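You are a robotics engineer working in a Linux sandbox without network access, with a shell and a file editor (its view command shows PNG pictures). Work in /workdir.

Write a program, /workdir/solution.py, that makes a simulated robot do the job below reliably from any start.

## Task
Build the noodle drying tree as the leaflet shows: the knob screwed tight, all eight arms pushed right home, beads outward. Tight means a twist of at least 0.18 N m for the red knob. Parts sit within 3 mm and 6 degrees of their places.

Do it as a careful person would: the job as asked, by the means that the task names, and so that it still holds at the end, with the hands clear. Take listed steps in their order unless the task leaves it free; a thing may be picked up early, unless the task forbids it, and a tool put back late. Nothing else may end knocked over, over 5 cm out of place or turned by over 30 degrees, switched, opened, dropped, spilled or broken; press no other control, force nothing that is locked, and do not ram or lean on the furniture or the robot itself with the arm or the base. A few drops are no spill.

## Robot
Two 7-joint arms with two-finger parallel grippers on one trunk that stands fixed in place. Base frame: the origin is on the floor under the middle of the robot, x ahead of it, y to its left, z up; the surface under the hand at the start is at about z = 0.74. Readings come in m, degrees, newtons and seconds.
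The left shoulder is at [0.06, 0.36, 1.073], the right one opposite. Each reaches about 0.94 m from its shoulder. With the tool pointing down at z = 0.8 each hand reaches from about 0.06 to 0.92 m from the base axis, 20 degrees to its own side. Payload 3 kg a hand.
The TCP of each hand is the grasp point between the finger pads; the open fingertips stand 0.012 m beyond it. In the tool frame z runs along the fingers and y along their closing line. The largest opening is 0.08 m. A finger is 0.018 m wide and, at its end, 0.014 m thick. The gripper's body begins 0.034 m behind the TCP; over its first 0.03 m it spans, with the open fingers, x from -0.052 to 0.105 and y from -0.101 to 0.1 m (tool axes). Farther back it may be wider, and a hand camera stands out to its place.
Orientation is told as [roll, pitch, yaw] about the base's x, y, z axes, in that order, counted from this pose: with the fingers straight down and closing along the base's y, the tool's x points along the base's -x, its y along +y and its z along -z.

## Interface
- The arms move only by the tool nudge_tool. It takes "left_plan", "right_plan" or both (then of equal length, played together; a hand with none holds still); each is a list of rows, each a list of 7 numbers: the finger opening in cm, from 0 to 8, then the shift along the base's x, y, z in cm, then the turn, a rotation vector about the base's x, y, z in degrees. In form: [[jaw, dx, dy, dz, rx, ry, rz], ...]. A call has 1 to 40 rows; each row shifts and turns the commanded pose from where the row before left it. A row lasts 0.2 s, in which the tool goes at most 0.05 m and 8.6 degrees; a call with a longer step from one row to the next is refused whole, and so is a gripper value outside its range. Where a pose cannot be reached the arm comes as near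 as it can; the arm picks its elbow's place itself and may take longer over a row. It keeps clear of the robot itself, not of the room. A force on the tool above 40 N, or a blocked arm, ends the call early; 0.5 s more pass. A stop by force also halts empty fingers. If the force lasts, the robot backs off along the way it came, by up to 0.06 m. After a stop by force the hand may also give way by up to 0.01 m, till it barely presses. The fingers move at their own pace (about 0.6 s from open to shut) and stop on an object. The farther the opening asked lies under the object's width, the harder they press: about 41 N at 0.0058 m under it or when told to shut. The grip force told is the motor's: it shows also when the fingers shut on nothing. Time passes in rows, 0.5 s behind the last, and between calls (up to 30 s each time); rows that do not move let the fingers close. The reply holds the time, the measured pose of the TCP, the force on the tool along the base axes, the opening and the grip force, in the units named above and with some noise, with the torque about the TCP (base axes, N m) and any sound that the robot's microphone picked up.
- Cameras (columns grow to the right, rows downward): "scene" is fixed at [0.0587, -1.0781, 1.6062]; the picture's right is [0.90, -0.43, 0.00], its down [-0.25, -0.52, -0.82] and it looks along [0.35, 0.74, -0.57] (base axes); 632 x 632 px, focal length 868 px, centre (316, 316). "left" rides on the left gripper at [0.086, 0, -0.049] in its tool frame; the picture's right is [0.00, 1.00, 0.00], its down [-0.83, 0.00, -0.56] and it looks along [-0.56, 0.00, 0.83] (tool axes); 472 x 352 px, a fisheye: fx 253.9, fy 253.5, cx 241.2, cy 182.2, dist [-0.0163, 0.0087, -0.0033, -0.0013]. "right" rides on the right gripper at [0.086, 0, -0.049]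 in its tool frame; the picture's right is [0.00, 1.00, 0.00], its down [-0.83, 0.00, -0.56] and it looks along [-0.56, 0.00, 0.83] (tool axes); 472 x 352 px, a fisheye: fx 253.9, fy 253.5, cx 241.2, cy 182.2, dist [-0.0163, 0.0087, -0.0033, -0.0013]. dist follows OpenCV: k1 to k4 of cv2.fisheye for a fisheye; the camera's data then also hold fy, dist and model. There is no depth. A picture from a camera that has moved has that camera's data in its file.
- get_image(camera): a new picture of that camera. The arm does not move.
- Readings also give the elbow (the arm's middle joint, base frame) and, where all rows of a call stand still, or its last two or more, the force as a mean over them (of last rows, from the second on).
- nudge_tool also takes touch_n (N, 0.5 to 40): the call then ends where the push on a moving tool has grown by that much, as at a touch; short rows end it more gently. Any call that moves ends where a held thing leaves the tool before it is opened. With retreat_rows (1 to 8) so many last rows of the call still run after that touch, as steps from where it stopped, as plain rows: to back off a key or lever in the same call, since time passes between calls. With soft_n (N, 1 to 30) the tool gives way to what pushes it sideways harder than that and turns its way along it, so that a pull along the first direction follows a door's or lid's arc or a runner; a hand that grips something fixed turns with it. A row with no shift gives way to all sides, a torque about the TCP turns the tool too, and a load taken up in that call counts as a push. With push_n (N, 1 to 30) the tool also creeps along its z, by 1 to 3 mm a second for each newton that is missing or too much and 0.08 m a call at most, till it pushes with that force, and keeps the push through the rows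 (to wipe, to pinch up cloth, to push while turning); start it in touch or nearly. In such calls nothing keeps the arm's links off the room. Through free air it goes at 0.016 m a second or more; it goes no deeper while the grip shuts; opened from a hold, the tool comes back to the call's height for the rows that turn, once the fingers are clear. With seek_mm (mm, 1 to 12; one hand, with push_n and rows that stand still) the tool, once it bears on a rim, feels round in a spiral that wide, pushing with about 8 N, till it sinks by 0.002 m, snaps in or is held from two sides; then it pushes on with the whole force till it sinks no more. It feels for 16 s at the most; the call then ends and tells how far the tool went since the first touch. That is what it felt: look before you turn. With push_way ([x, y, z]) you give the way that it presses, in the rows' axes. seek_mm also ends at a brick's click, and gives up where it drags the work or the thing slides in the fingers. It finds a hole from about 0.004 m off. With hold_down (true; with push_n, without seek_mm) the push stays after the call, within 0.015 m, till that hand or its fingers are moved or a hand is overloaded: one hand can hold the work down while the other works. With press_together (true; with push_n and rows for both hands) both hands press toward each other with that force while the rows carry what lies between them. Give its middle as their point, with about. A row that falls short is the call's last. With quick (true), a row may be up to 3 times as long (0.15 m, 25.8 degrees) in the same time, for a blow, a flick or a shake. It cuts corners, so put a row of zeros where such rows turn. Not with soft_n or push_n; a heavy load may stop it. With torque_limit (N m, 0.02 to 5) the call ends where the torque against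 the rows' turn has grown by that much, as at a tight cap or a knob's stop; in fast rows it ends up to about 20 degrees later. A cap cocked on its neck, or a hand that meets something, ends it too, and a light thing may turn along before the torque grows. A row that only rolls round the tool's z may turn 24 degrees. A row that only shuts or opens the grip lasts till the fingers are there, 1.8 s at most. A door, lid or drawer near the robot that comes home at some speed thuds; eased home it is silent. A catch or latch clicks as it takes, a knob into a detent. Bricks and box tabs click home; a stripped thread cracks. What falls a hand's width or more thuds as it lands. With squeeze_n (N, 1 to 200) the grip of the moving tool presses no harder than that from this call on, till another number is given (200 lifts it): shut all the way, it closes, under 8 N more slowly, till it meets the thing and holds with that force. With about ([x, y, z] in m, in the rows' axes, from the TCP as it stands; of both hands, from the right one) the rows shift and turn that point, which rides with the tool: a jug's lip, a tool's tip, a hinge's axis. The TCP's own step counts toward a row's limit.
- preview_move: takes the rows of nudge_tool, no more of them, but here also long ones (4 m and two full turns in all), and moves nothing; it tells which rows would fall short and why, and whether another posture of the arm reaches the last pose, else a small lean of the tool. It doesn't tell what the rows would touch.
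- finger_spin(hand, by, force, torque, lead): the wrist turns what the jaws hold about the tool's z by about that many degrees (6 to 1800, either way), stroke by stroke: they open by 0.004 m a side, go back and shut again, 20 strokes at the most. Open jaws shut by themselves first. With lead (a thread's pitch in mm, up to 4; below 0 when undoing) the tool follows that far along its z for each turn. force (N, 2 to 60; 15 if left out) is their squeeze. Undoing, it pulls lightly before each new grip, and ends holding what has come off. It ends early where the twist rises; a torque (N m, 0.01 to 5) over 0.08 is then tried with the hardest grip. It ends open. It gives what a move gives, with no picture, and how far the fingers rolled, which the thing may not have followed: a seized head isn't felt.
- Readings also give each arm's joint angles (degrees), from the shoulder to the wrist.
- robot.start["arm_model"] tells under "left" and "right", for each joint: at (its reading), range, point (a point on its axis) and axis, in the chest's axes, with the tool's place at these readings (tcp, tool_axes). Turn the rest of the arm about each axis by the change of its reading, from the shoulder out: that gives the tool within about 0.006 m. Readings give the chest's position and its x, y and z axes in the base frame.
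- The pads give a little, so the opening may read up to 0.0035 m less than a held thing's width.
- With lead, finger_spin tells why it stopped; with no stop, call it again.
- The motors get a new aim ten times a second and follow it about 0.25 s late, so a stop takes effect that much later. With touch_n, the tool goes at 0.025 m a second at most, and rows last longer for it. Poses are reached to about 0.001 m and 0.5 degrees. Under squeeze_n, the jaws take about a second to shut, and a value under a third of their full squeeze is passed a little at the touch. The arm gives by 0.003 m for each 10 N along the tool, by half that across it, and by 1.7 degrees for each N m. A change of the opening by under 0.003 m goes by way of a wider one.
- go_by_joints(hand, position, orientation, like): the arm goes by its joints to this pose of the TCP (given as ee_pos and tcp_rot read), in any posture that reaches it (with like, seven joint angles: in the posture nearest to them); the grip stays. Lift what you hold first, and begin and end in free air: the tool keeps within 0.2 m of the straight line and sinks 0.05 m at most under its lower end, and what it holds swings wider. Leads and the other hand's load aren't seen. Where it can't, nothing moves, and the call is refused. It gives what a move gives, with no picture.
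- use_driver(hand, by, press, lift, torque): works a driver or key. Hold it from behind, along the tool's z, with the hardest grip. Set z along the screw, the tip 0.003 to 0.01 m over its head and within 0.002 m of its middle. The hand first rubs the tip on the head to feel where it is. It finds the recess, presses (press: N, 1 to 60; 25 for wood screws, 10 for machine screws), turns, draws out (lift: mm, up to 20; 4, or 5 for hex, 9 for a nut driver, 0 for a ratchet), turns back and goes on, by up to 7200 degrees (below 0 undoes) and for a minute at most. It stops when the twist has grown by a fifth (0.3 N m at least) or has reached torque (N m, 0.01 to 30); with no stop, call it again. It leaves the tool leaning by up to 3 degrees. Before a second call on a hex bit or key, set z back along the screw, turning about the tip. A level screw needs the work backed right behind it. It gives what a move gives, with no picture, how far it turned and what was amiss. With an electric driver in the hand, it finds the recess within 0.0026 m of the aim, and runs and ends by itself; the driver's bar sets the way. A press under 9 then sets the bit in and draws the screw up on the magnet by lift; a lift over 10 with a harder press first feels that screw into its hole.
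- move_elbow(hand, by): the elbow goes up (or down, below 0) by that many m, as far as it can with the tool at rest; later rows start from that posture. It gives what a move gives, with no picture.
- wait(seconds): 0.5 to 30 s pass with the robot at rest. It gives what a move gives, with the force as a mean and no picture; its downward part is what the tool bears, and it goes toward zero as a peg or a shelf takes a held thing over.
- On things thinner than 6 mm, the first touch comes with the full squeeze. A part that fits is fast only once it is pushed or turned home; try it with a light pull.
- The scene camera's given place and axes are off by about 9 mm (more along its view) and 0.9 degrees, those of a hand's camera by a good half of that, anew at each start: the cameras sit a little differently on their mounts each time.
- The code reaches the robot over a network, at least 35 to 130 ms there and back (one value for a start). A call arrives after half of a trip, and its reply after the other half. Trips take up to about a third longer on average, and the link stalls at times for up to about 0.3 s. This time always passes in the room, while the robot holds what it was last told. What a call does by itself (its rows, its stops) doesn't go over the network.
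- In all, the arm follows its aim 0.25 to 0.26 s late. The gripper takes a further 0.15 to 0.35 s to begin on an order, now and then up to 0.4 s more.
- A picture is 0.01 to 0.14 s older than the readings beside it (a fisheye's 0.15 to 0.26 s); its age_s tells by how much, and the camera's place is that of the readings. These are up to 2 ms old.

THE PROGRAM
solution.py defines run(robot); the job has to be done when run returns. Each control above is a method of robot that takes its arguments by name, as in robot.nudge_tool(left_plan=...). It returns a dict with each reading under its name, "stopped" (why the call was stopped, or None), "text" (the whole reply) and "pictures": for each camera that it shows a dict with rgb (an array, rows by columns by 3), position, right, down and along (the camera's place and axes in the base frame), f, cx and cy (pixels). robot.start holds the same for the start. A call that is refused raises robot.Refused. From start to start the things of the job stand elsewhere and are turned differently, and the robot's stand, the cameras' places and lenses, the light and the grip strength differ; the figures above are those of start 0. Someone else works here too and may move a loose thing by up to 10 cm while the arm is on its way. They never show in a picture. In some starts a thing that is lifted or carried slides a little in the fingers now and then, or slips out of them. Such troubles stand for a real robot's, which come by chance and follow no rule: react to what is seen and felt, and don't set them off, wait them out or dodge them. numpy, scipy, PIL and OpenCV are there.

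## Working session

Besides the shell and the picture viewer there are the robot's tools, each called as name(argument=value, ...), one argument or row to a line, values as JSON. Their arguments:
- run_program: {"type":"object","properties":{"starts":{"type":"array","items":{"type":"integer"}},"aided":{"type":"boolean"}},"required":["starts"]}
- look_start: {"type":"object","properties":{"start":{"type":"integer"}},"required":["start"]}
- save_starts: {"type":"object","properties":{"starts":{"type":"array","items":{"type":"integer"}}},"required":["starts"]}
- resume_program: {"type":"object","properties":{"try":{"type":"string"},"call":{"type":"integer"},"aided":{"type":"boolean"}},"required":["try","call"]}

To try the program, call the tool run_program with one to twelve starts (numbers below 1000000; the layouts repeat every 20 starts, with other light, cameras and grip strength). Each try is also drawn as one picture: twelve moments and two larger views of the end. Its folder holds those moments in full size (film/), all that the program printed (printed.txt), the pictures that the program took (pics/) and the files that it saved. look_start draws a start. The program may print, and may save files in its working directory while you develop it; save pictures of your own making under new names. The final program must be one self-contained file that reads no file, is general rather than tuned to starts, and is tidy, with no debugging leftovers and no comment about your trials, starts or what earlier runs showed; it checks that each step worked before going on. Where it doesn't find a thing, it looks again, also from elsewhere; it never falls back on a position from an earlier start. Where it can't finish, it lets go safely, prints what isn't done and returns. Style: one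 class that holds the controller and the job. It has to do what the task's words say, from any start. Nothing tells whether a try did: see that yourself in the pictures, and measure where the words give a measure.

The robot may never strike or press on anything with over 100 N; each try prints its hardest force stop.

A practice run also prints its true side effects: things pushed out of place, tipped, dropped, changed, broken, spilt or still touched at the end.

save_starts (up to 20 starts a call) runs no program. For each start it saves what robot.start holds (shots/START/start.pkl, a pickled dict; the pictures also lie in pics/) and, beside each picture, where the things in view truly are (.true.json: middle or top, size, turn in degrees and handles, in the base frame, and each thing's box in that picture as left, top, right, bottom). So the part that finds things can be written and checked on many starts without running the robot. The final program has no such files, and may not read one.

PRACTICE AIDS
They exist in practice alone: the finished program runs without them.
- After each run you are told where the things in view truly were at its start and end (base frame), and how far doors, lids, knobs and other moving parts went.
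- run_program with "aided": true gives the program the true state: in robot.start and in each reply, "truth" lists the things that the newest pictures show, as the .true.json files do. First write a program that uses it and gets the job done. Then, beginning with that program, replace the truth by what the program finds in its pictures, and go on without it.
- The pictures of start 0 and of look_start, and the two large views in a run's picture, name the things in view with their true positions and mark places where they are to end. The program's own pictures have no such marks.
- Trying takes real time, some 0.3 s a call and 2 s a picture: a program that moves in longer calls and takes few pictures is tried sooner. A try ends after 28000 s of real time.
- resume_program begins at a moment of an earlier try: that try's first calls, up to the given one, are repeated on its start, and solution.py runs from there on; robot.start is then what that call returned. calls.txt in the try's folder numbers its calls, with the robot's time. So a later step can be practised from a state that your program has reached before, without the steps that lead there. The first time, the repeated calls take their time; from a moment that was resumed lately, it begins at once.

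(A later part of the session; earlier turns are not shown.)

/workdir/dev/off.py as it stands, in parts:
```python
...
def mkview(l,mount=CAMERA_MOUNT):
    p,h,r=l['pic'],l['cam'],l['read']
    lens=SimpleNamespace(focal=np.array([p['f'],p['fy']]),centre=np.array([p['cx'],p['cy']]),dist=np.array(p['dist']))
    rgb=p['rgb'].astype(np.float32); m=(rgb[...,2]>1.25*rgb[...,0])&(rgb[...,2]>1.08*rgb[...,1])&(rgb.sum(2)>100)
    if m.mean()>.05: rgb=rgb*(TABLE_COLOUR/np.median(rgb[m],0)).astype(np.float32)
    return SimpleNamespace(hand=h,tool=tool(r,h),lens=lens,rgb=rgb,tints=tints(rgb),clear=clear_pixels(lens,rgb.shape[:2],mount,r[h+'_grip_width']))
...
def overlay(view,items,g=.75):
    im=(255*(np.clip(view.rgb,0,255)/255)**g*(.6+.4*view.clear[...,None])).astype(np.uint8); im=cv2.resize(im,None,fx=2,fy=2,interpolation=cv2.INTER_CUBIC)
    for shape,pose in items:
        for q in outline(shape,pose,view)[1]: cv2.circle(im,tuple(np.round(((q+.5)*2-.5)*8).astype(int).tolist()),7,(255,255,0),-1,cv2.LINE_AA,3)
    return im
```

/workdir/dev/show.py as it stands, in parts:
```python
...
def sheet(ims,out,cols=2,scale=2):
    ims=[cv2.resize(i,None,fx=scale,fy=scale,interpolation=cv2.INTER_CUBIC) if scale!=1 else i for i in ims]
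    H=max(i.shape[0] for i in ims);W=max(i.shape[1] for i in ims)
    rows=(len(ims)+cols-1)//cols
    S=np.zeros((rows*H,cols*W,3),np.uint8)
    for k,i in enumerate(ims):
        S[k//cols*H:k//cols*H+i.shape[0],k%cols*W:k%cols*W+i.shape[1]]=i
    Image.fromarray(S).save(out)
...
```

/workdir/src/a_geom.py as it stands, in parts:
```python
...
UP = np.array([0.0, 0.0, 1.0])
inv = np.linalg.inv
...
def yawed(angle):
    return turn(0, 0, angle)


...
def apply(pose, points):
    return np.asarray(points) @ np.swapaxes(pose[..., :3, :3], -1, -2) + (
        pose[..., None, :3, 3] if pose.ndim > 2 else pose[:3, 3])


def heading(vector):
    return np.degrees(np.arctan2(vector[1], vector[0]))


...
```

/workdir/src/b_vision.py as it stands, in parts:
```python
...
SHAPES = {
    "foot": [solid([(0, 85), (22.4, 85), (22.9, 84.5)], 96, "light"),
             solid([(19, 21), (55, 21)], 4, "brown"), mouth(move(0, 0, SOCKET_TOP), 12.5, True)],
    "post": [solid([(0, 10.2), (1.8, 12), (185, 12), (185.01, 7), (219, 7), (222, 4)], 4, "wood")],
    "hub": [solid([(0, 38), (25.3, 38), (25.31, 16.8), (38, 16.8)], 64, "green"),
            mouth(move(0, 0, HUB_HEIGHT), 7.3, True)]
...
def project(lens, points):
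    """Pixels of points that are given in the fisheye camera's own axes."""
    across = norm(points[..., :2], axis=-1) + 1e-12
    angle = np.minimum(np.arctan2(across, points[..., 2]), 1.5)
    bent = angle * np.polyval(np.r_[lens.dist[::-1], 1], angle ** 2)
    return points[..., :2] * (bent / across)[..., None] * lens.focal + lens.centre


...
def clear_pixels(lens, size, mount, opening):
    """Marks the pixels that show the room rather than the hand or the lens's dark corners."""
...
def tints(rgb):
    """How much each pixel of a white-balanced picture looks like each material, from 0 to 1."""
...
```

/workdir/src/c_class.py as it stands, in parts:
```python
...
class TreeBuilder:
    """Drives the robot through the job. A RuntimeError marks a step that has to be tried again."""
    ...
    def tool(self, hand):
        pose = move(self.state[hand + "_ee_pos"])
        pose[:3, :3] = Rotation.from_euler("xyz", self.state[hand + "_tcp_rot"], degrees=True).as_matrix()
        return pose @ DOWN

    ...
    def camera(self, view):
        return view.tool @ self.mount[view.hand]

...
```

```bash
cd /workdir; cat src/c_class.py
```

```text
# ---------------------------------------------------------------- ways to hold the parts

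OPENING = {"post": 0.05, "hub": 0.06, "knob": 0.056, "arm": 0.022}
HELD_WIDTH = {"post": 0.0236, "hub": 0.033, "knob": 0.031, "arm": 0.009}
ARM_ROLLS = np.array([0, 12, -12, 25, -25, 40, -40, 55, -55, 70, -70])
PADS = move(0, 0, 0.004)
TIGHT = 0.26


def side_grip(station, pitch, roll=0, flipped=False):
    """The tool's pose in the frame of a lying post or arm; the camera faces the part's first end unless flipped."""
    return (move(0, 0, station) @ yawed(roll) @ inv(LYING) @ turn(0, pitch, 0) @ yawed(180 * flipped)
            @ DOWN @ inv(PADS))


def top_grip(height, yaw, lean):
    return move(0, 0, height) @ yawed(yaw) @ turn(0, lean, 0) @ DOWN @ inv(PADS)


# Each entry is (dislike, grip).
GRIPS = {
    "post": [(abs(pitch - 22) / 15 + abs(station - 0.11) * 20 + 3 * flipped, side_grip(station, pitch, 0, flipped))
             for station in (0.11, 0.14) for pitch in (22, 12, 0, -12) for flipped in (False, True)],
    "hub": [(abs(lean) / 8, top_grip(0.036, yaw, lean)) for yaw in range(0, 360, 15) for lean in (0, 10, -10, 20, -20)],
    "knob": [(abs(lean) / 4, top_grip(0.019, yaw, lean)) for yaw in range(0, 360, 15) for lean in (0, 12, -12, 24, -24)],
    "arm": [(dislike, side_grip(station, pitch, 0, flipped)) for dislike, station, pitch, flipped in (
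        (0, 0.08, 20, False), (0.3, 0.08, 30, False), (0.8, 0.08, 42, False), (0.4, 0.07, 13, False),
        (4, 0.08, 12, True), (4, 0.08, 0, True), (4, 0.088, -14, True), (4.5, 0.09, -24, True))],
}


class TreeBuilder:
    """Drives the robot through the job. A RuntimeError marks a step that has to be tried again."""

    def __init__(self, robot):
        self.robot = robot
        self.state = dict(robot.start)
        chest = move(self.state["chest position"])
        chest[:3, :3] = np.array(self.state["chest axes"]).T
        self.arms = {hand: arm_from_model(self.state["arm_model"][hand], chest) for hand in HANDS}
        self.aim = {hand: self.tool(hand) for hand in HANDS}
        self.opening = {hand: min(0.08, self.state[hand + "_grip_width"]) for hand in HANDS}
        self.mount = {hand: CAMERA_MOUNT for hand in HANDS}
        self.balance = {hand: np.ones(3, np.float32) for hand in HANDS}
        self.load = {hand: None for hand in HANDS}
        self.table = 0.74
        self.scenery = np.empty((0, 4))
        self.loose = {kind: [] for kind in OPENING}
        self.foot = None
        self.post = None
        self.fitted = []
        self.filled = set()

    # ------------------------------------------------------------ readings and plain moves

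    def note(self, reply):
        self.state.update(reply)
        return reply

    def tool(self, hand):
        pose = move(self.state[hand + "_ee_pos"])
        pose[:3, :3] = Rotation.from_euler("xyz", self.state[hand + "_tcp_rot"], degrees=True).as_matrix()
        return pose @ DOWN

    def joints(self, hand):
        return np.array(self.state[hand + "_joint angles"], float)

    def play(self, hand, poses, **options):
        """Sends the tool through the poses, one a row; returns why it stopped early, if it did."""
        poses = np.array([self.aim[hand], *poses])
        turns = rotvec(poses[1:, :3, :3] @ np.swapaxes(poses[:-1, :3, :3], 1, 2))
        rows = np.c_[np.full(len(turns), 100 * self.opening[hand]), 100 * np.diff(poses[:, :3, 3], axis=0), turns]
        for first in range(0, len(rows), 40):
            reply = self.note(self.robot.nudge_tool(**{hand + "_plan": rows[first:first + 40].tolist()}, **options))
            self.aim[hand] = self.tool(hand) if reply["stopped"] else poses[1:][first:first + 40][-1]
            self.check_load(hand)
            if reply["stopped"]:
                return reply["stopped"]
        return None

    def line(self, hand, goal, step=0.02, **options):
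        return self.play(hand, rows_to(self.aim[hand], goal, step), **options)

    def shift(self, hand, offset, step=0.015, **options):
        return self.line(hand, move(offset) @ self.aim[hand], step, **options)

    def settle(self, hand, goal):
        """Goes to a pose close by and takes out what error the readings still show."""
        self.line(hand, goal, 0.01)
        for _ in range(3):
            tool = self.tool(hand)
            offset, twist = goal[:3, 3] - tool[:3, 3], rotvec(goal @ inv(tool))
            if norm(offset) > 0.012 or norm(twist) > 3:
                raise RuntimeError("the arm does not get to where it is sent")
            if norm(offset) < 0.0005 and norm(twist) < 0.3:
                break
            self.aim[hand] = tool
            self.line(hand, goal)

    def set_opening(self, hand, opening):
        self.opening[hand] = opening
        self.play(hand, [self.aim[hand]] * 4)

    def check_load(self, hand):
        load = self.load[hand]
        if load and self.state[hand + "_grip_width"] < 0.4 * HELD_WIDTH[load.kind]:
            self.load[hand] = None
            raise RuntimeError(f"the {load.kind} slipped out of the fingers")

    # ------------------------------------------------------------ choosing poses and routes

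    def hub(self):
        return self.post @ move(0, 0, POST_SHOULDER)

    def tree_balls(self, holes):
        balls = [np.empty((0, 4))] if self.foot is None else [bulk("foot", self.foot)]
        for kind, height in (("post", 0), ("hub", POST_SHOULDER), ("knob", POST_SHOULDER + HUB_HEIGHT)):
            if kind in self.fitted:
                balls.append(bulk(kind, self.post @ move(0, 0, height)))
        return np.concatenate(balls + [bulk("arm", self.hub() @ hole_pose(k)) for k in holes])

    def obstacles(self, hand, holes=None, without=()):
        """Balls round all that the hand must keep clear of, leaving out the given kinds of loose part."""
        balls = [self.scenery, self.tree_balls(self.filled if holes is None else holes)]
        balls += [bulk(kind, pose) for kind, poses in self.loose.items() if kind not in without for pose in poses]
        for arm in self.arms.values():
            balls.append(np.c_[arm.points[0] + np.outer(np.arange(-0.3, 0.11, 0.08), UP), np.full(6, 0.075)])
        return np.concatenate(balls)

    def crowding(self, tools, links, opening, balls, load=None):
        """Cost of hand, wrist and load coming near the balls."""
        low, high = tools[:, :3, 3].min(0) - 0.5, tools[:, :3, 3].max(0) + 0.5
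        balls = balls[((balls[:, :3] > low) & (balls[:, :3] < high)).all(1)]
        if not len(balls):
            return np.zeros(len(tools))
        cost = (squeeze(box_gaps(tools, PALM_BOXES, balls).min(1), 0.016)
                + squeeze(box_gaps(tools, finger_boxes(opening), balls).min(1), 0.006)
                + squeeze(ball_gaps(*links, balls).min(1), 0.025))
        if load:
            held = bulk(load.kind, load.pose)
            cost += squeeze(ball_gaps(apply(tools, held[:, :3]), held[:, 3], balls).min(1), 0.008)
        return cost

    def effort(self, hand, tools, opening, balls, solved=None, load=None):
        """Cost of each tool pose for reach, joint limits and clearance, and the wrist's balls there."""
        arm = self.arms[hand]
        joints, miss = solved or posture_for(arm, tools)
        centres, radii = link_balls(arm, joints)
        headroom = np.minimum(lowest(tools, PALM_BOXES), (centres[..., 2] - radii).min(1)) - self.table
        cost = strain(arm, joints, miss) + squeeze(headroom, 0.035)
        hopeful = cost < 100
        if hopeful.any():
            cost[hopeful] += self.crowding(tools[hopeful], (centres[hopeful], radii), opening, balls, load)
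        return cost, (centres, radii)

    def worst_effort(self, hand, tools, offsets, opening, balls):
        """The largest cost of each tool pose when it is also shifted by each of the offsets."""
        stacked = np.concatenate([move(offset) @ tools for offset in offsets])
        return self.effort(hand, stacked, opening, balls)[0].reshape(len(offsets), -1).max(0)

    def route_costs(self, hand, routes):
        """Follows each route as the arm will, and rates its worst rows."""
        length = max(map(len, routes))
        poses = np.array([np.concatenate([route, route[[-1] * (length - len(route))]]) for route in routes])
        joints, track = np.tile(self.joints(hand), (len(routes), 1)), []
        for row in range(length):
            joints, miss = inverse(self.arms[hand], poses[:, row], joints, 2)
            track.append(np.c_[joints, miss])
        real = np.arange(length) < np.array([len(route) for route in routes])[:, None]
        tools, track, load = poses[real], np.stack(track, 1)[real], self.load[hand]
        opening = HELD_WIDTH[load.kind] if load else self.opening[hand]
        cost = self.effort(hand, tools, opening, self.obstacles(hand), (track[:, :7], track[:, 7]), load)[0]
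        bottom = lowest(tools, finger_boxes(opening))
        if load:
            held = bulk(load.kind, load.pose)
            bottom = np.minimum(bottom, (apply(tools, held[:, :3])[..., 2] - held[:, 3]).min(1))
        costs = np.zeros(real.shape)
        costs[real] = cost + squeeze(bottom - self.table - 0.02, 0.02)
        return costs.max(1), 0.5 * costs.max(1) + 0.15 * costs.sum(1) + 0.015 * real.sum(1)

    def routes(self, hand, goal, effort):
        """Rows that lead to the goal: straight, by way of a greater height, or also sloping and round about."""
        start, shoulder = self.aim[hand], self.arms[hand].points[0]

        def exits(pose, height):
            ways = [UP]
            if effort > 1:
                ways += [UP + 0.6 * unit((shoulder - pose[:3, 3]) * [1, 1, 0])]
                ways += [-pose[:3, 2]] * int(0.35 < -pose[2, 2] < 0.99)
            rise = max(0, height - pose[2, 3])
            return [move(way * rise / way[2]) @ pose for way in (ways if rise > 0.01 else ways[:1])]

        found = []
        for height in self.table + np.array([0.13, 0.21, 0.29, 0.35, 0.42] if effort else [0.0]):
            for first, last, way_round in itertools.product(exits(start, height), exits(goal, height), (0, 1, -1)):
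                if abs(twist_between(first, last) + 360 * way_round) > 320:
                    continue
                across = rows_to(first, last, 0.04, way_round)
                bows = [np.zeros(3)] + [shoulder + [0.42, 0, 0] - across[len(across) // 2, :3, 3]] * (effort > 2)
                for bow in bows:
                    bowed = across.copy()
                    bowed[:-1, :2, 3] += 0.5 * np.outer(np.sin(np.linspace(0, np.pi, len(across))[1:]), bow[:2])
                    found.append(evened([start, *rows_to(start, first, 0.03), *bowed, *rows_to(last, goal, 0.03)]))
        return found

    def travel(self, hand, goal, making_room=True):
        """Takes the hand to the goal through free air."""
        if making_room:
            self.park(HANDS[hand == "left"])
        options = []
        for effort in range(4):
            routes = self.routes(hand, goal, effort)
            options += zip(*self.route_costs(hand, routes), routes)
            worst, cost, route = min(options, key=lambda option: option[1])
            if worst < (0.5, 2, 8, 0)[effort]:
                break
        if worst > 28:
            raise RuntimeError("no free way for the arm")
        stopped = self.play(hand, [*route, goal])
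        if stopped or norm(self.tool(hand)[:3, 3] - goal[:3, 3]) > 0.015:
            raise RuntimeError(f"the {hand} arm was held up on its way ({stopped or 'fell short'})")

    def park(self, hand):
        """Takes the hand up and aside, and untwists the arm there."""
        arm = self.arms[hand]
        side = np.sign(arm.points[0, 1])
        place = move(arm.points[0, 0] + 0.3, arm.points[0, 1] + 0.14 * side, self.table + 0.4)
        if norm(self.aim[hand][:3, 3] - place[:3, 3]) < 0.02:
            return
        goal = place @ DOWN
        self.travel(hand, goal, making_room=False)
        if not self.load[hand] and abs(self.joints(hand)[2]) > 20:
            posture = posture_for(arm, goal[None])[0][0]
            self.note(self.robot.go_by_joints(hand=hand, position=goal[:3, 3].tolist(), orientation=[0.0, 0.0, 0.0],
                                              like=posture.tolist()))
            self.aim[hand] = goal

    # ------------------------------------------------------------ seeing

    def picture(self, hand):
        """A white-balanced picture from the hand's camera, taken once the hand stands still."""
        for _ in range(4):
            before = self.tool(hand)
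            self.note(self.robot.wait(seconds=0.5))
            if norm(self.tool(hand)[:3, 3] - before[:3, 3]) < 0.0004:
                break
        self.check_load(hand)
        shot = self.robot.get_image(camera=hand)["pictures"][hand]
        lens = SimpleNamespace(focal=np.array([shot["f"], shot["fy"]]), centre=np.array([shot["cx"], shot["cy"]]),
                               dist=np.array(shot["dist"]))
        rgb = np.asarray(shot["rgb"], np.float32)
        table = (rgb[..., 2] > 1.2 * rgb[..., 0]) & (rgb[..., 2] > 1.08 * rgb[..., 1]) & (rgb.sum(2) > 100)
        if table.mean() > 0.08:
            self.balance[hand] = (TABLE_COLOUR / np.median(rgb[table], 0)).astype(np.float32)
        rgb = rgb * self.balance[hand]
        clear = clear_pixels(lens, rgb.shape[:2], self.mount[hand], self.state[hand + "_grip_width"])
        return SimpleNamespace(hand=hand, tool=self.tool(hand), lens=lens, rgb=rgb, tints=tints(rgb), clear=clear,
                               well_clear=cv2.erode(clear, np.ones((19, 19))))

    def camera(self, view):
        return view.tool @ self.mount[view.hand]

    def free_hands(self):
        return [hand for hand in HANDS if not self.load[hand]]

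    def look(self, target, distance, pitch=25, roll=0, aside=0, earlier=(), hands=None, variety=0):
        """Takes a picture of the target with the hand and heading that are easiest and differ from earlier views."""
        sight = distance * (turn(8, aside, 0) @ move(UP))[:3, 3]
        leans = [(0, pitch, roll), (1.5, pitch - 15, roll / 2), (3, 0, 0), (4, -15, 0)]
        options = []
        for hand in hands or self.free_hands():
            tools = np.array([move(target) @ yawed(yaw) @ turn(lean_x, lean_y, 0) @ DOWN
                              for _, lean_y, lean_x in leans for yaw in range(0, 360, 15)])
            tools = tools @ move(-apply(self.mount[hand], sight))
            cost = self.worst_effort(hand, tools, [0 * UP, -0.015 * UP], 0.08, self.obstacles(hand))
            cost += np.repeat([dislike for dislike, _, _ in leans], 24)
            cost += norm(rotvec(tools @ inv(self.aim[hand])), axis=1) / 150
            cost += 2 * norm(tools[:, :3, 3] - self.aim[hand][:3, 3], axis=1)
            for view in earlier:
                cost += 5 * np.exp(-norm((tools @ self.mount[hand] - self.camera(view))[:, :3, 3], axis=1) / 0.05)
                cost += variety * np.exp(-norm(rotvec(tools @ inv(view.tool)), axis=1) / 60)
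            options.append((cost.min(), hand, tools[cost.argmin()]))
        _, hand, tool = min(options, key=lambda option: option[0])
        self.opening[hand] = 0.08
        self.travel(hand, tool)
        return self.picture(hand)

    def survey(self, round_no=0):
        """Pictures of the whole table from high up; later rounds look from other places."""
        views = []
        for hand in self.free_hands():
            side = np.sign(self.arms[hand].points[0, 1])
            self.opening[hand] = 0.08
            stations = [[(0.42, 0.33, 20, 0), (0.64, 0.22, 10, 0)],
                        [(0.4, 0.12, 25, -20), (0.6, 0.45, 12, 0), (0.6, -0.05, 8, -25)]][round_no % 2]
            for x, y, pitch, yaw in stations:
                self.travel(hand, move(x, side * y, self.table + 0.37) @ yawed(side * yaw) @ turn(0, pitch, 0) @ DOWN)
                views.append(self.picture(hand))
        return views

    def candidates(self, kind, views):
        xs, ys = np.arange(0.1, 1.2, 0.003), np.arange(-0.8, 0.8, 0.003)
        maps = seen_from_above(views, [self.camera(view) for view in views], xs, ys, self.table + 0.02)
        maps["on table"] = ndimage.binary_dilation(table_area(maps["table"]), iterations=5)
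        return match_pattern(kind, maps, xs, ys, self.table)

    def map_scenery(self, views):
        """Keeps as obstacles all standing things that are not parts of the tree."""
        balls = standing_things(views, [self.camera(view) for view in views], self.table)
        parts = np.concatenate([self.tree_balls(()), *(bulk(kind, pose) for kind, poses in self.loose.items()
                                                       for pose in poses)])
        gaps = (norm(balls[:, None, :2] - parts[:, :2], axis=2) - parts[:, 3]).min(1, initial=1)
        self.scenery = balls[gaps > 0.03]

    def refine(self, kind, pose, views, spread, reaches=(10, 5, 2.5, 2), shape=None):
        """Fits a standing or lying part; spread is (sideways mm, height mm, tilt and heading degrees)."""
        sideways, height, tilt, yaw = spread
        middle = move(apply(pose, BULK[kind][:, :3].mean(0)))

        def placed(values):
            return middle @ nudged(values) @ inv(middle) @ pose

        fit = fit_outline(shape or SHAPES[kind], views, lambda values, view: inv(self.camera(view)) @ placed(values),
                          [sideways, sideways, height, tilt, tilt, yaw], reaches)
        fit.pose = placed(fit.values)
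        return fit

    def square_up(self, kind, pose, views):
        """Turns a round part about its axis until its square hole fits the pictures."""
        fits = [self.refine(kind, pose @ yawed(yaw), views, (0.3, 0.1, 0.1, 6), (4, 2)) for yaw in range(0, 90, 10)]
        square = 2 if kind == "foot" else 1
        return max(fits, key=lambda fit: fit.support + np.nan_to_num(fit.shares[square])).pose

    def confirm(self, kind, pose, views):
        """The exact pose of a part that seems to lie at pose, or None if the close views do not show it there."""
        pose = self.refine(kind, pose, views, (8, 8, 3, 4), (14, 8, 4), SHAPES[kind][:1 + (kind == "arm")]).pose
        if kind in ("foot", "hub"):
            pose = self.square_up(kind, pose, views)
        fit = self.refine(kind, pose, views, (3, 3, 3, 3), (4, 2.5, 2))
        return fit.pose if fit.support > 0.5 and not (kind == "arm" and fit.shares[1] < 0.25) else None

    def pick_out(self, kind, count, views):
        """Takes close looks at the likeliest places in the views until count parts are confirmed."""
        found, looked = [], []
        for _, rough in self.candidates(kind, views)[:count + 4]:
            target = apply(rough, BULK[kind][:, :3].mean(0))
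            if len(found) >= count or any(norm(target - place) < 0.07 for place in looked):
                continue
            if kind == "arm":
                near = [apply(pose, 0.07 * UP) for _, pose in self.candidates(kind, views)]
                target = np.mean([place for place in near if norm(place - target) < 0.125], 0)
            looked.append(target)
            distance = 0.17 if kind in ("hub", "knob") else 0.22
            close = [self.look(target, distance)]
            close.append(self.look(target, distance, 5, earlier=close, hands=[close[0].hand]))
            for score, pose in self.candidates(kind, close[:1])[:count + 2]:
                if score > 0.3 and norm(apply(pose, BULK[kind][:, :3].mean(0)) - target) < 0.13:
                    pose = self.confirm(kind, pose, close)
                    if pose is not None and all(norm((pose - other)[:3, 3]) > 0.009 for other in found):
                        found.append(pose)
        return found

    def search(self, kind, count=1):
        """Looks over the table afresh, from ever other places, until count parts of this kind are found."""
        found = []
        for round_no in range(3):
            views = self.survey(round_no)
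            found = max(found, self.pick_out(kind, count, views), key=len)
            if len(found) >= count or (found and round_no):
                return found, views
        raise RuntimeError(f"no {kind} is to be seen on the table")

    def locate(self, kind, count=1):
        if len(self.loose[kind]) < count:
            self.loose[kind], views = self.search(kind, count)
            self.map_scenery(views)
        return self.loose[kind]

    def calibrate(self, foot):
        """Finds how the hands' cameras really sit, and the foot's exact pose, from many views of the foot."""
        views = []
        for hand in HANDS[::-1]:
            own = []
            for distance, pitch, roll, aside in ((0.33, 20, 0, 30), (0.2, 35, 0, 0), (0.21, 20, 28, -12),
                                                 (0.2, -5, 0, 0), (0.21, 20, -28, 12), (0.33, 20, 0, -30)):
                own.append(self.look(foot[:3, 3] + 0.03 * UP, distance, pitch, roll, aside, own, [hand], variety=3))
            views += own
        for shape, size, reaches in ((SHAPES["foot"][:1], 1, (25, 14, 7, 4)), (SHAPES["foot"], 0.5, (4, 2.5, 2, 2))):
            def mounted(values, hand):
                return self.mount[hand] @ nudged(values[6:] if hand == "left" else values)

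            def standing(values):
                return move(values[12:15] / 1000) @ foot @ yawed(values[15])

            fit = fit_outline(shape, views,
                              lambda values, view: inv(view.tool @ mounted(values, view.hand)) @ standing(values),
                              size * np.array([8, 8, 8, 1, 1, 1] * 2 + [15, 15, 10, 5]), reaches)
            self.mount = {hand: mounted(fit.values, hand) for hand in HANDS}
            foot = standing(fit.values)
            if size == 1:
                foot = self.square_up("foot", foot, views[1::3])
        if fit.support < 0.6:
            raise RuntimeError("the views of the foot do not agree")
        self.foot, self.table = foot, foot[2, 3]
        return views

    def take_stock(self):
        """Finds the foot, calibrates the cameras on it, and finds all other parts."""
        self.foot, views = None, []
        for round_no in range(3):
            views += self.survey(round_no)
            feet = self.candidates("foot", views)
            if feet and feet[0][0] > 0.6:
                break
        if not feet:
            raise RuntimeError("the foot is not to be seen")
        self.foot = feet[0][1]
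        for kind in self.loose:
            self.loose[kind] = [pose for _, pose in self.candidates(kind, views)[:8 if kind == "arm" else 1]]
        self.map_scenery(views)
        views += self.calibrate(self.foot)
        for kind in ("knob", "hub", "arm", "post"):
            self.loose[kind] = self.pick_out(kind, 8 if kind == "arm" else 1, views)
        self.map_scenery(views)
```

```bash
cd /workdir; cat dev/hooks.py dev/r1.py dev/off.py dev/show.py
```

```text
# ---- development hooks
import pickle as _pk, time as _tm, traceback as _tb, os as _os
np.set_printoptions(linewidth=200, suppress=True, precision=2)
_LOG = open('trace.txt', 'w'); _N = [0, 0]
def dbg(*a): print(*a, file=_LOG, flush=True)
def _p(M):
    M = np.asarray(M); return f"{np.round(M[:3,3]*1000,1)}z{np.round(M[:3,2],3)}x{heading(M[:3,0]):.1f}"
class Proxy:
    def __init__(s, robot): s._r = robot; s.start = robot.start; s.Refused = robot.Refused; s.st = dict(robot.start); s.truth = {}
    def __getattr__(s, name):
        f = getattr(s._r, name)
        def g(**k):
            _N[0] += 1
            o = f(**k)
            if name == 'get_image':
                _N[1] += 1; c = k['camera']; s.truth = o.get('truth') or []
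                _pk.dump(dict(cam=c, pic=o['pictures'][c], read={a: b for a, b in s.st.items() if a not in ('pictures', 'truth', 'arm_model')}, truth=o.get('truth')), open(f'v{_N[1]:03d}.pkl', 'wb'))
                dbg(f'  #{_N[0]} picture {_N[1]} {c}')
            else:
                s.st.update(o)
                h = k.get('hand') or ('left' if 'left_plan' in k else 'right' if 'right_plan' in k else None)
                extra = {a: b for a, b in o.items() if not a.startswith(('left_', 'right_', 'chest', 'truth', 'pictures', 'text', 'time_s', 'stopped')) and 'allow' not in a}
                if h or extra: h = h or 'right'; dbg(f"  #{_N[0]} t{o['time_s']:.0f} {name[:6]} {h[0]} n{len(k.get(h+'_plan',[]))} p{np.array(s.st[h+'_ee_pos'])*1000} F{s.st[h+'_contact_force']} w{s.st[h+'_grip_width']} q{np.round(s.st[h+'_joint angles']).astype(int)}", {a: b for a, b in k.items() if 'plan' not in a and a not in ('hand','like','position','orientation')} or '', o['stopped'] or '', extra or '')
            return o
        return g
def _wrap(name, show):
    f = getattr(TreeBuilder, name, None)
    if f is None: return
    def g(self, *a, **k):
        t = _tm.process_time()
        try: r = f(self, *a, **k)
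        except Exception as e:
            dbg('!!', name, repr(e)); raise
        m = show(self, r, *a, **k)
        if m: dbg(name, m, f'({_tm.process_time()-t:.1f}s)')
        return r
    setattr(TreeBuilder, name, g)
def _fit(r): return f"sup {r.support:.2f} sh{r.shares[:3]} sc {r.scatter:.2f} d{r.values}"
_wrap('route_costs', lambda s, r, h, routes: f"{h[0]} n{len(routes)} worst {r[0][r[1].argmin()]:.1f} cost {r[1].min():.1f}" if r[0][r[1].argmin()] > 2 or len(routes) > 20 else None)
_wrap('candidates', lambda s, r, kind, v: f"{kind} {np.array([x[0] for x in r[:11]])}")
_wrap('refine', lambda s, r, kind, pose, views, spread, *a, **k: f"{kind} {_fit(r)} {_p(r.pose)}" if spread != (0.3, 0.1, 0.1, 6) and spread[0] != 8 else None)
_wrap('calibrate', lambda s, r, f: f"foot {_p(s.foot)} " + ' '.join(f"{h} {(inv(CAMERA_MOUNT)@s.mount[h])[:3,3]*1000}{rotvec(inv(CAMERA_MOUNT)@s.mount[h])}" for h in HANDS))
_wrap('map_scenery', lambda s, r, v: f"{len(s.scenery)}")
def _save(b, name):
    _pk.dump({k: v for k, v in b.__dict__.items() if k not in ('robot', 'state')}, open(name + '.pkl', 'wb'))
def run(robot):
    b=TreeBuilder(Proxy(robot))
    try: b.take_stock()
    except Exception: dbg(_tb.format_exc()); print('FAILED')
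    _save(b,'stock')
import sys,pickle,time,glob
exec(open('/workdir/src/a_geom.py').read()+open('/workdir/src/b_vision.py').read())
sys.path.insert(0,'/workdir/dev')
from show import sheet
np.set_printoptions(linewidth=200,suppress=True,precision=2)
LAY=pickle.load(open('/workdir/dev/lay.pkl','rb'))
def tool(r,h):
    M=move(r[h+'_ee_pos']); M[:3,:3]=Rotation.from_euler('xyz',r[h+'_tcp_rot'],degrees=True).as_matrix(); return M@DOWN
def mkview(l,mount=CAMERA_MOUNT):
    p,h,r=l['pic'],l['cam'],l['read']
    lens=SimpleNamespace(focal=np.array([p['f'],p['fy']]),centre=np.array([p['cx'],p['cy']]),dist=np.array(p['dist']))
    rgb=p['rgb'].astype(np.float32); m=(rgb[...,2]>1.25*rgb[...,0])&(rgb[...,2]>1.08*rgb[...,1])&(rgb.sum(2)>100)
    if m.mean()>.05: rgb=rgb*(TABLE_COLOUR/np.median(rgb[m],0)).astype(np.float32)
    return SimpleNamespace(hand=h,tool=tool(r,h),lens=lens,rgb=rgb,tints=tints(rgb),clear=clear_pixels(lens,rgb.shape[:2],mount,r[h+'_grip_width']))
def truth(i):
    D=LAY[i]; out={}
    for k,n in dict(foot='marble foot',hub='green hub',knob='red knob').items(): x=D[n][0]; out[k]=[move(*x['centre'][:2],.74)@yawed(x['yaw'])]
    x=D['square post'][0]; out['post']=[move(x['centre'])@yawed(x['yaw']+180)@LYING@move(0,0,-.1155)]
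    out['arm']=[move(x['centre'])@yawed(x['yaw']+90)@LYING@move(0,0,-.069) for x in D['drying arm']]
    return out
def overlay(view,items,g=.75):
    im=(255*(np.clip(view.rgb,0,255)/255)**g*(.6+.4*view.clear[...,None])).astype(np.uint8); im=cv2.resize(im,None,fx=2,fy=2,interpolation=cv2.INTER_CUBIC)
    for shape,pose in items:
        for q in outline(shape,pose,view)[1]: cv2.circle(im,tuple(np.round(((q+.5)*2-.5)*8).astype(int).tolist()),7,(255,255,0),-1,cv2.LINE_AA,3)
    return im
import sys, pickle, numpy as np, cv2
from PIL import Image
def sheet(ims,out,cols=2,scale=2):
    ims=[cv2.resize(i,None,fx=scale,fy=scale,interpolation=cv2.INTER_CUBIC) if scale!=1 else i for i in ims]
    H=max(i.shape[0] for i in ims);W=max(i.shape[1] for i in ims)
    rows=(len(ims)+cols-1)//cols
    S=np.zeros((rows*H,cols*W,3),np.uint8)
    for k,i in enumerate(ims):
        S[k//cols*H:k//cols*H+i.shape[0],k%cols*W:k%cols*W+i.shape[1]]=i
    Image.fromarray(S).save(out)
if __name__=='__main__':
    L=pickle.load(open(sys.argv[1]+'/log.pkl','rb'))
    tags=sys.argv[4:]
    ims=[]
    for t in tags:
        for k,l in enumerate(L):
            if l['tag']==t or str(k)==t:
                im=l['pic']['rgb'].copy()
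                if t.startswith('leaf'): im=np.ascontiguousarray(im[::-1,::-1])
                cv2.putText(im,f"{k} {l['tag']}",(4,14),0,0.45,(255,255,0),1)
                ims.append(im)
    sheet(ims,'dev/a.png',int(sys.argv[2]),float(sys.argv[3]))
```

View /workdir/start0/pics/000_scene.png

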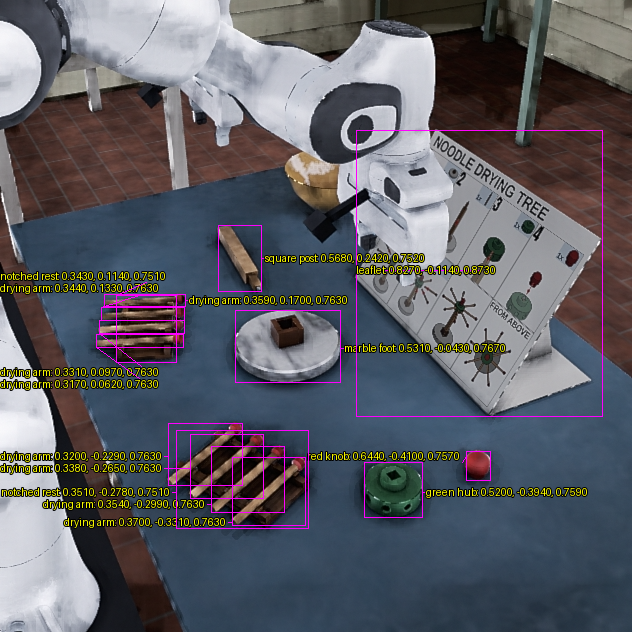

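```bash
cd /workdir; ls runs/015_start0; grep -v '^  #' runs/015_start0/trace.txt | cut -c1-200; python3 - <<'E'
import pickle
D=pickle.load(open('/workdir/dev/lay.pkl','rb'))
for k,v in D[0].items(): print(k,v[0] if len(v)<3 else (len(v),v[0]))
E
```

```text
calls.txt
film
film.png
pics
printed.txt
solution.py
stock.pkl
trace.txt
v001.pkl
v002.pkl
v003.pkl
v004.pkl
v005.pkl
v006.pkl
v007.pkl
v008.pkl
v009.pkl
v010.pkl
v011.pkl
v012.pkl
v013.pkl
v014.pkl
v015.pkl
v016.pkl
v017.pkl
v018.pkl
v019.pkl
v020.pkl
v021.pkl
v022.pkl
v023.pkl
v024.pkl
v025.pkl
v026.pkl
candidates foot [0.91 0.39 0.25 0.23] (0.8s)
candidates post [0.68 0.22] (0.4s)
candidates hub [1.] (0.2s)
candidates knob [0.98] (0.3s)
candidates arm [0.93 0.89 0.85 0.85 0.84 0.79 0.68 0.65 0.42] (0.3s)
map_scenery 768 (0.0s)
route_costs l n2 worst 39.6 cost 25.9 (0.1s)
route_costs l n10 worst 9.5 cost 7.3 (0.4s)
route_costs l n50 worst 9.5 cost 7.3 (2.3s)
route_costs l n100 worst 9.5 cost 7.3 (4.9s)
calibrate foot [530.8 -43.1 739.4]z[0. 0. 1.]x-5.5 left [ 1.97 -2.5  -9.4 ][-0.35  0.18 -0.29] right [ 4.58 -7.39 -0.15][-0.5   0.13 -0.35] (14.3s)
candidates knob [0.88] (0.8s)
candidates knob [1.] (0.1s)
refine knob sup 1.00 sh[1.] sc 0.22 d[ 0.02  0.07  0.02  0.51 -0.04 -0.05] [ 644.5 -409.6  739.3]z[-0.01 -0.03  1.  ]x-0.2 (0.0s)
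candidates hub [0.88] (0.9s)
candidates hub [1.] (0.1s)
refine hub sup 0.85 sh[0.85 0.88  nan] sc 0.44 d[ 0.08 -0.04 -0.1  -1.59  0.2  -1.98] [ 520.3 -393.9  739.2]z[-0.01  0.    1.  ]x6.0 (0.0s)
candidates arm [0.93 0.87 0.85 0.84 0.83 0.8  0.8  0.79 0.29] (0.8s)
candidates arm [0.93 0.87 0.85 0.84 0.83 0.8  0.8  0.79 0.29] (0.8s)
route_costs r n2 worst 50.3 cost 76.3 (0.0s)
candidates arm [1.   1.   0.99 0.94] (0.1s)
refine arm sup 0.96 sh[0.97 0.9 ] sc 0.18 d[-0.02  0.03 -0.03  0.11  0.02 -0.04] [ 257.9 -258.8  762.1]z[0.9  0.43 0.01]x46.4 (0.1s)
refine arm sup 0.95 sh[0.97 0.89] sc 0.25 d[ 0.06  0.04  0.03  0.06  0.04 -0.03] [ 292.1 -329.1  762.1]z[0.9  0.44 0.01]x44.8 (0.1s)
refine arm sup 0.96 sh[0.98 0.86] sc 0.21 d[-0.01  0.03 -0.04 -0.11 -0.07 -0.01] [ 275.4 -294.8  762.2]z[0.9  0.43 0.01]x2.1 (0.1s)
refine arm sup 0.95 sh[0.94 1.  ] sc 0.21 d[0.03 0.02 0.06 0.22 0.1  0.  ] [ 308.  -361.8  762.1]z[0.9  0.44 0.01]x79.1 (0.1s)
candidates arm [0.93 0.87 0.85 0.84 0.83 0.8  0.8  0.79 0.29] (0.9s)
candidates arm [1.   1.   0.98 0.95 0.56] (0.1s)
refine arm sup 0.98 sh[0.98 0.99] sc 0.21 d[ 0.   -0.01 -0.04  0.04 -0.08  0.01] [294.3 195.  762.2]z[ 0.93 -0.36  0.02]x7.2 (0.0s)
refine arm sup 0.96 sh[0.95 1.  ] sc 0.20 d[-0.05  0.02  0.06 -0.04 -0.13  0.07] [266.1 122.3 762.2]z[ 0.93 -0.36  0.02]x-17.6 (0.0s)
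refine arm sup 0.98 sh[0.98 1.  ] sc 0.22 d[-0.05  0.   -0.08 -0.06 -0.13  0.05] [279.8 157.8 762.1]z[ 0.93 -0.36  0.02]x-23.4 (0.0s)
refine arm sup 0.98 sh[0.98 0.95] sc 0.20 d[-0.01  0.02 -0.04 -0.03 -0.12  0.08] [252.3  86.9 762.3]z[ 0.94 -0.35  0.02]x-20.9 (0.0s)
candidates post [0.85] (1.0s)
candidates post [1.] (0.2s)
refine post sup 0.79 sh[0.79] sc 0.21 d[-0.02 -0.    0.12  0.02  0.18 -0.03] [578.5 356.4 752.5]z[-0.1  -0.99 -0.  ]x173.1 (0.1s)
map_scenery 783 (0.2s)
marble foot {'name': 'marble foot', 'centre': [0.531, -0.043, 0.767], 'size': [0.17, 0.17, 0.055], 'yaw': 174.0, 'tilt': 0, 'foot_top_z': [0.74, 0.795], 'box': [235, 310, 340, 382]}
square post {'name': 'square post', 'centre': [0.568, 0.242, 0.752], 'size': [0.024, 0.024, 0.231], 'yaw': 84.0, 'tilt': 90, 'foot_top_z': [0.74, 0.764], 'box': [218, 225, 261, 291]}
green hub {'name': 'green hub', 'centre': [0.52, -0.394, 0.759], 'size': [0.076, 0.076, 0.038], 'yaw': 91.0, 'tilt': 0, 'foot_top_z': [0.74, 0.778], 'box': [364, 462, 422, 517]}
drying arm (8, {'name': 'drying arm', 'centre': [0.359, 0.17, 0.763], 'size': [0.017, 0.017, 0.138], 'yaw': -111.0, 'tilt': 90, 'foot_top_z': [0.753, 0.773], 'box': [104, 294, 185, 306]})
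red knob {'name': 'red knob', 'centre': [0.644, -0.41, 0.757], 'size': [0.032, 0.032, 0.034], 'yaw': -47.0, 'tilt': 0, 'foot_top_z': [0.74, 0.774], 'box': [466, 451, 490, 480]}
notched rest {'name': 'notched rest', 'centre': [0.343, 0.114, 0.751], 'size': [0.16, 0.09, 0.023], 'yaw': -111.0, 'tilt': 0, 'foot_top_z': [0.74, 0.763], 'box': [116, 295, 176, 362]}
leaflet {'name': 'leaflet', 'centre': [0.827, -0.114, 0.873], 'size': [0.42, 0.193, 0.265], 'yaw': -91.0, 'tilt': 0, 'foot_top_z': [0.74, 1.005], 'box': [356, 130, 602, 416]}
mixing basin {'name': 'mixing basin', 'centre': [0.835, 0.38, 0.783], 'size': [0.2, 0.19, 0.086], 'yaw': -90.0, 'tilt': 0, 'foot_top_z': [0.74, 0.826]}
```

```bash
cd /workdir; python3 - <<'E'
import re
s=open('dev/off.py').read()
s=s.replace("    return SimpleNamespace(hand=h,tool=tool(r,h),lens=lens,rgb=rgb,tints=tints(rgb),clear=clear_pixels(lens,rgb.shape[:2],mount,r[h+'_grip_width']))",
"    clear=clear_pixels(lens,rgb.shape[:2],mount,r[h+'_grip_width'])\n    return SimpleNamespace(hand=h,tool=tool(r,h),lens=lens,rgb=rgb,tints=tints(rgb),clear=clear,well_clear=cv2.erode(clear,np.ones((19,19))))")
s=s.replace("open('/workdir/src/b_vision.py').read())","open('/workdir/src/b_vision.py').read()+open('/workdir/src/c_class.py').read()+''.join(open(f).read() for f in sorted(glob.glob('/workdir/src/d_*.py'))))")
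s+='''
def builder(path):
    b=TreeBuilder.__new__(TreeBuilder); b.__dict__.update(pickle.load(open(path,'rb'))); return b
def vload(run,n,b):
    l=pickle.load(open(f'/workdir/runs/{run}/v{n:03d}.pkl','rb')); v=mkview(l,b.mount[l['cam']]); v.raw=l; return v
def P(M): return f"{np.round(M[:3,3]*1000,1)}z{np.round(M[:3,2],3)}x{heading(M[:3,0]):.1f}"
def F(r): return f"sup {r.support:.2f} sh{r.shares} sc {r.scatter:.2f} d{r.values}"
def crop(im,view,point,half=110):
    q=(project(view.lens,point[None])[0]*2).astype(int); im=np.pad(im,((half,half),(half,half),(0,0))); q=np.clip(q,0,[943,703]); return im[q[1]:q[1]+2*half,q[0]:q[0]+2*half]
'''
open('dev/off.py','w').write(s)
E
grep -n 'picture' runs/015_start0/trace.txt | sed -n 15,26p
cat > dev/h1.py <<'E'
exec(open('/workdir/dev/off.py').read())
b=builder('runs/015_start0/stock.pkl')
vs=[vload('015_start0',n,b) for n in (19,20)]
pose=b.loose['hub'][0]; ims=[]
for v in vs:
    c=inv(b.camera(v))
    for yaw in (None,0,-5):
        im=overlay(v,[] if yaw is None else [(SHAPES['hub'],c@pose@yawed(yaw))],.55)
        ims.append(crop(im,v,apply(c@pose,UP*.02),150))
sheet(ims,'dev/a.png',3,1.6)
E
python3 dev/h1.py
```

```text
43:  #49 picture 15 left
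45:  #52 picture 16 left
50:  #56 picture 17 right
52:  #59 picture 18 right
57:  #62 picture 19 right
59:  #65 picture 20 right
65:  #68 picture 21 right
69:  #72 picture 22 right
77:  #75 picture 23 right
79:  #78 picture 24 right
87:  #81 picture 25 right
89:  #84 picture 26 right
```

View /workdir/dev/a.png

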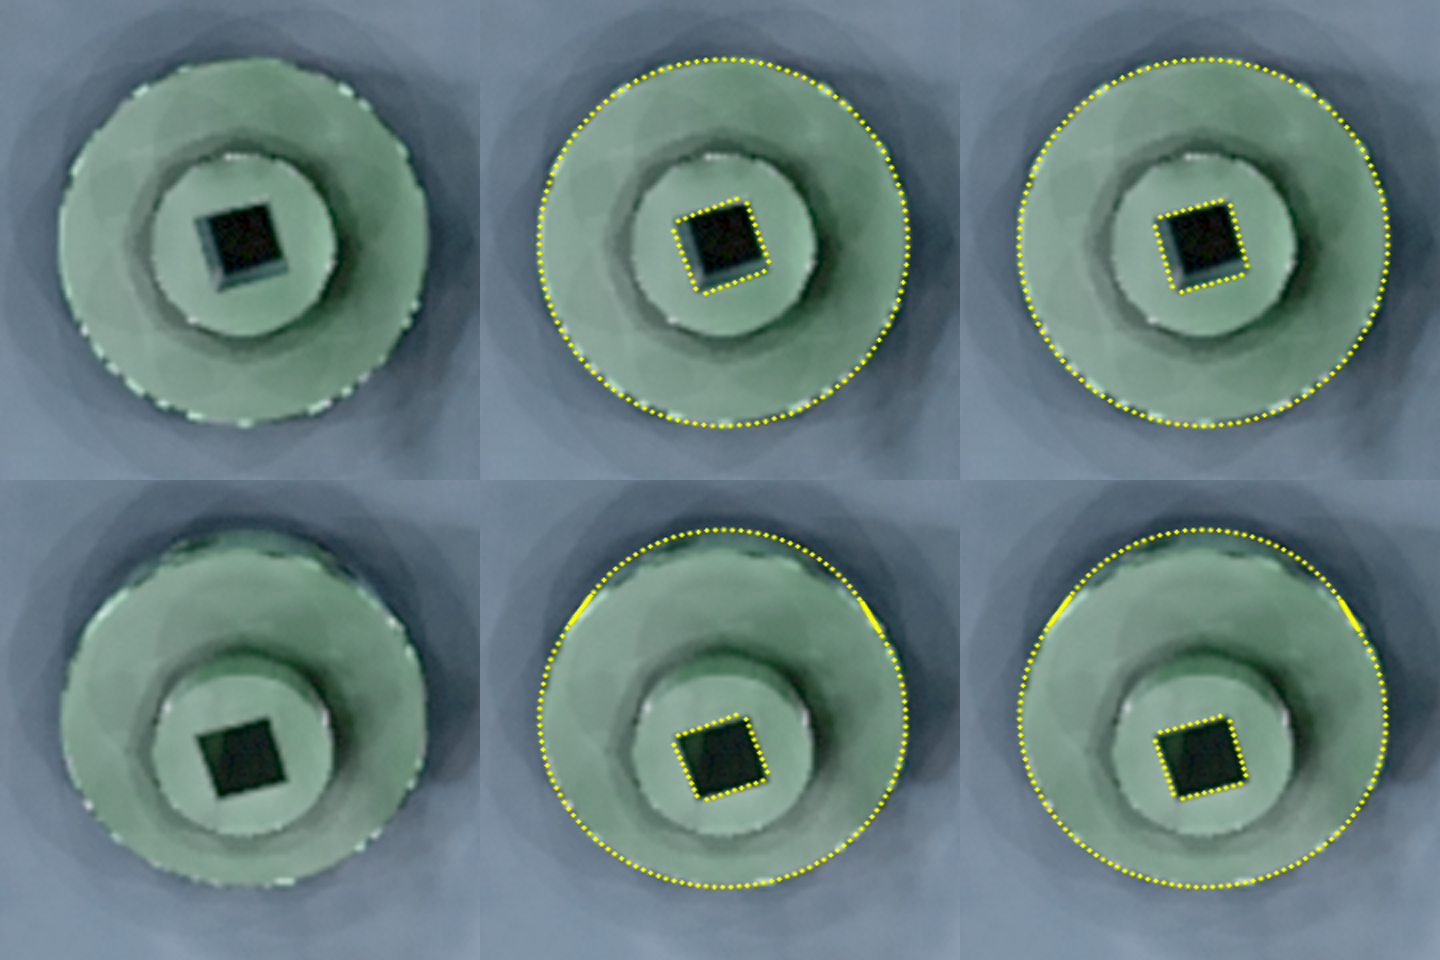

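```bash
cd /workdir; grep -n -B6 -A8 'finger_spin' dev/e*.py | cut -c1-260 | head -70; for r in 005 006 007; do echo == $r; grep -i -E 'spin|roll|twist' runs/${r}_start0/printed.txt | cut -c1-420 | tail -6; done
```

```text
dev/e6.py-1-def run(robot):
dev/e6.py-2-    b=C(robot); h='right'; b.jaw[h]=0
dev/e6.py-3-    for i in range(5):
dev/e6.py:4:        o=robot.finger_spin(hand=h,by=360,force=20,torque=0.25,lead=1.5); 
dev/e6.py-5-        print(o['text'].split('chest axes')[-1] if i else o['text']); b.upd(o,h,'spin'); b.truth(['red knob','green hub','marble foot'])
dev/e6.py-6-    b.wait(h)
--
dev/e7.py-1-def run(robot):
dev/e7.py-2-    b=C(robot); h='right'; b.jaw[h]=4.8
dev/e7.py-3-    b.go(h,T(R0,(.5307,-.0432,1.0105)),z=2)
dev/e7.py-4-    for i in range(2):
dev/e7.py:5:        o=robot.finger_spin(hand=h,by=720,force=20,torque=0.28,lead=1.0); 
dev/e7.py-6-        b.upd(o,h,'spin'); b.truth(['red knob','green hub','marble foot','square post'])
dev/e7.py-7-    b.go(h,T(R0,(.5307,-.0432,1.0105)),z=2); b.go(h,jaw=0,z=6)
dev/e7.py-8-    for i in range(6):
dev/e7.py-9-        b.go(h,b.cmd[h]@T(Rz(1)),z=3)
dev/e7.py-10-    b.truth(['red knob','green hub','marble foot','square post'])
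dev/e7.py-11-    b.go(h,jaw=6,z=5); b.by(h,[0,0,.06])
dev/e7.py-12-    b.wait(h); b.pic(h,'done')
== 005
== 006
== 007
```

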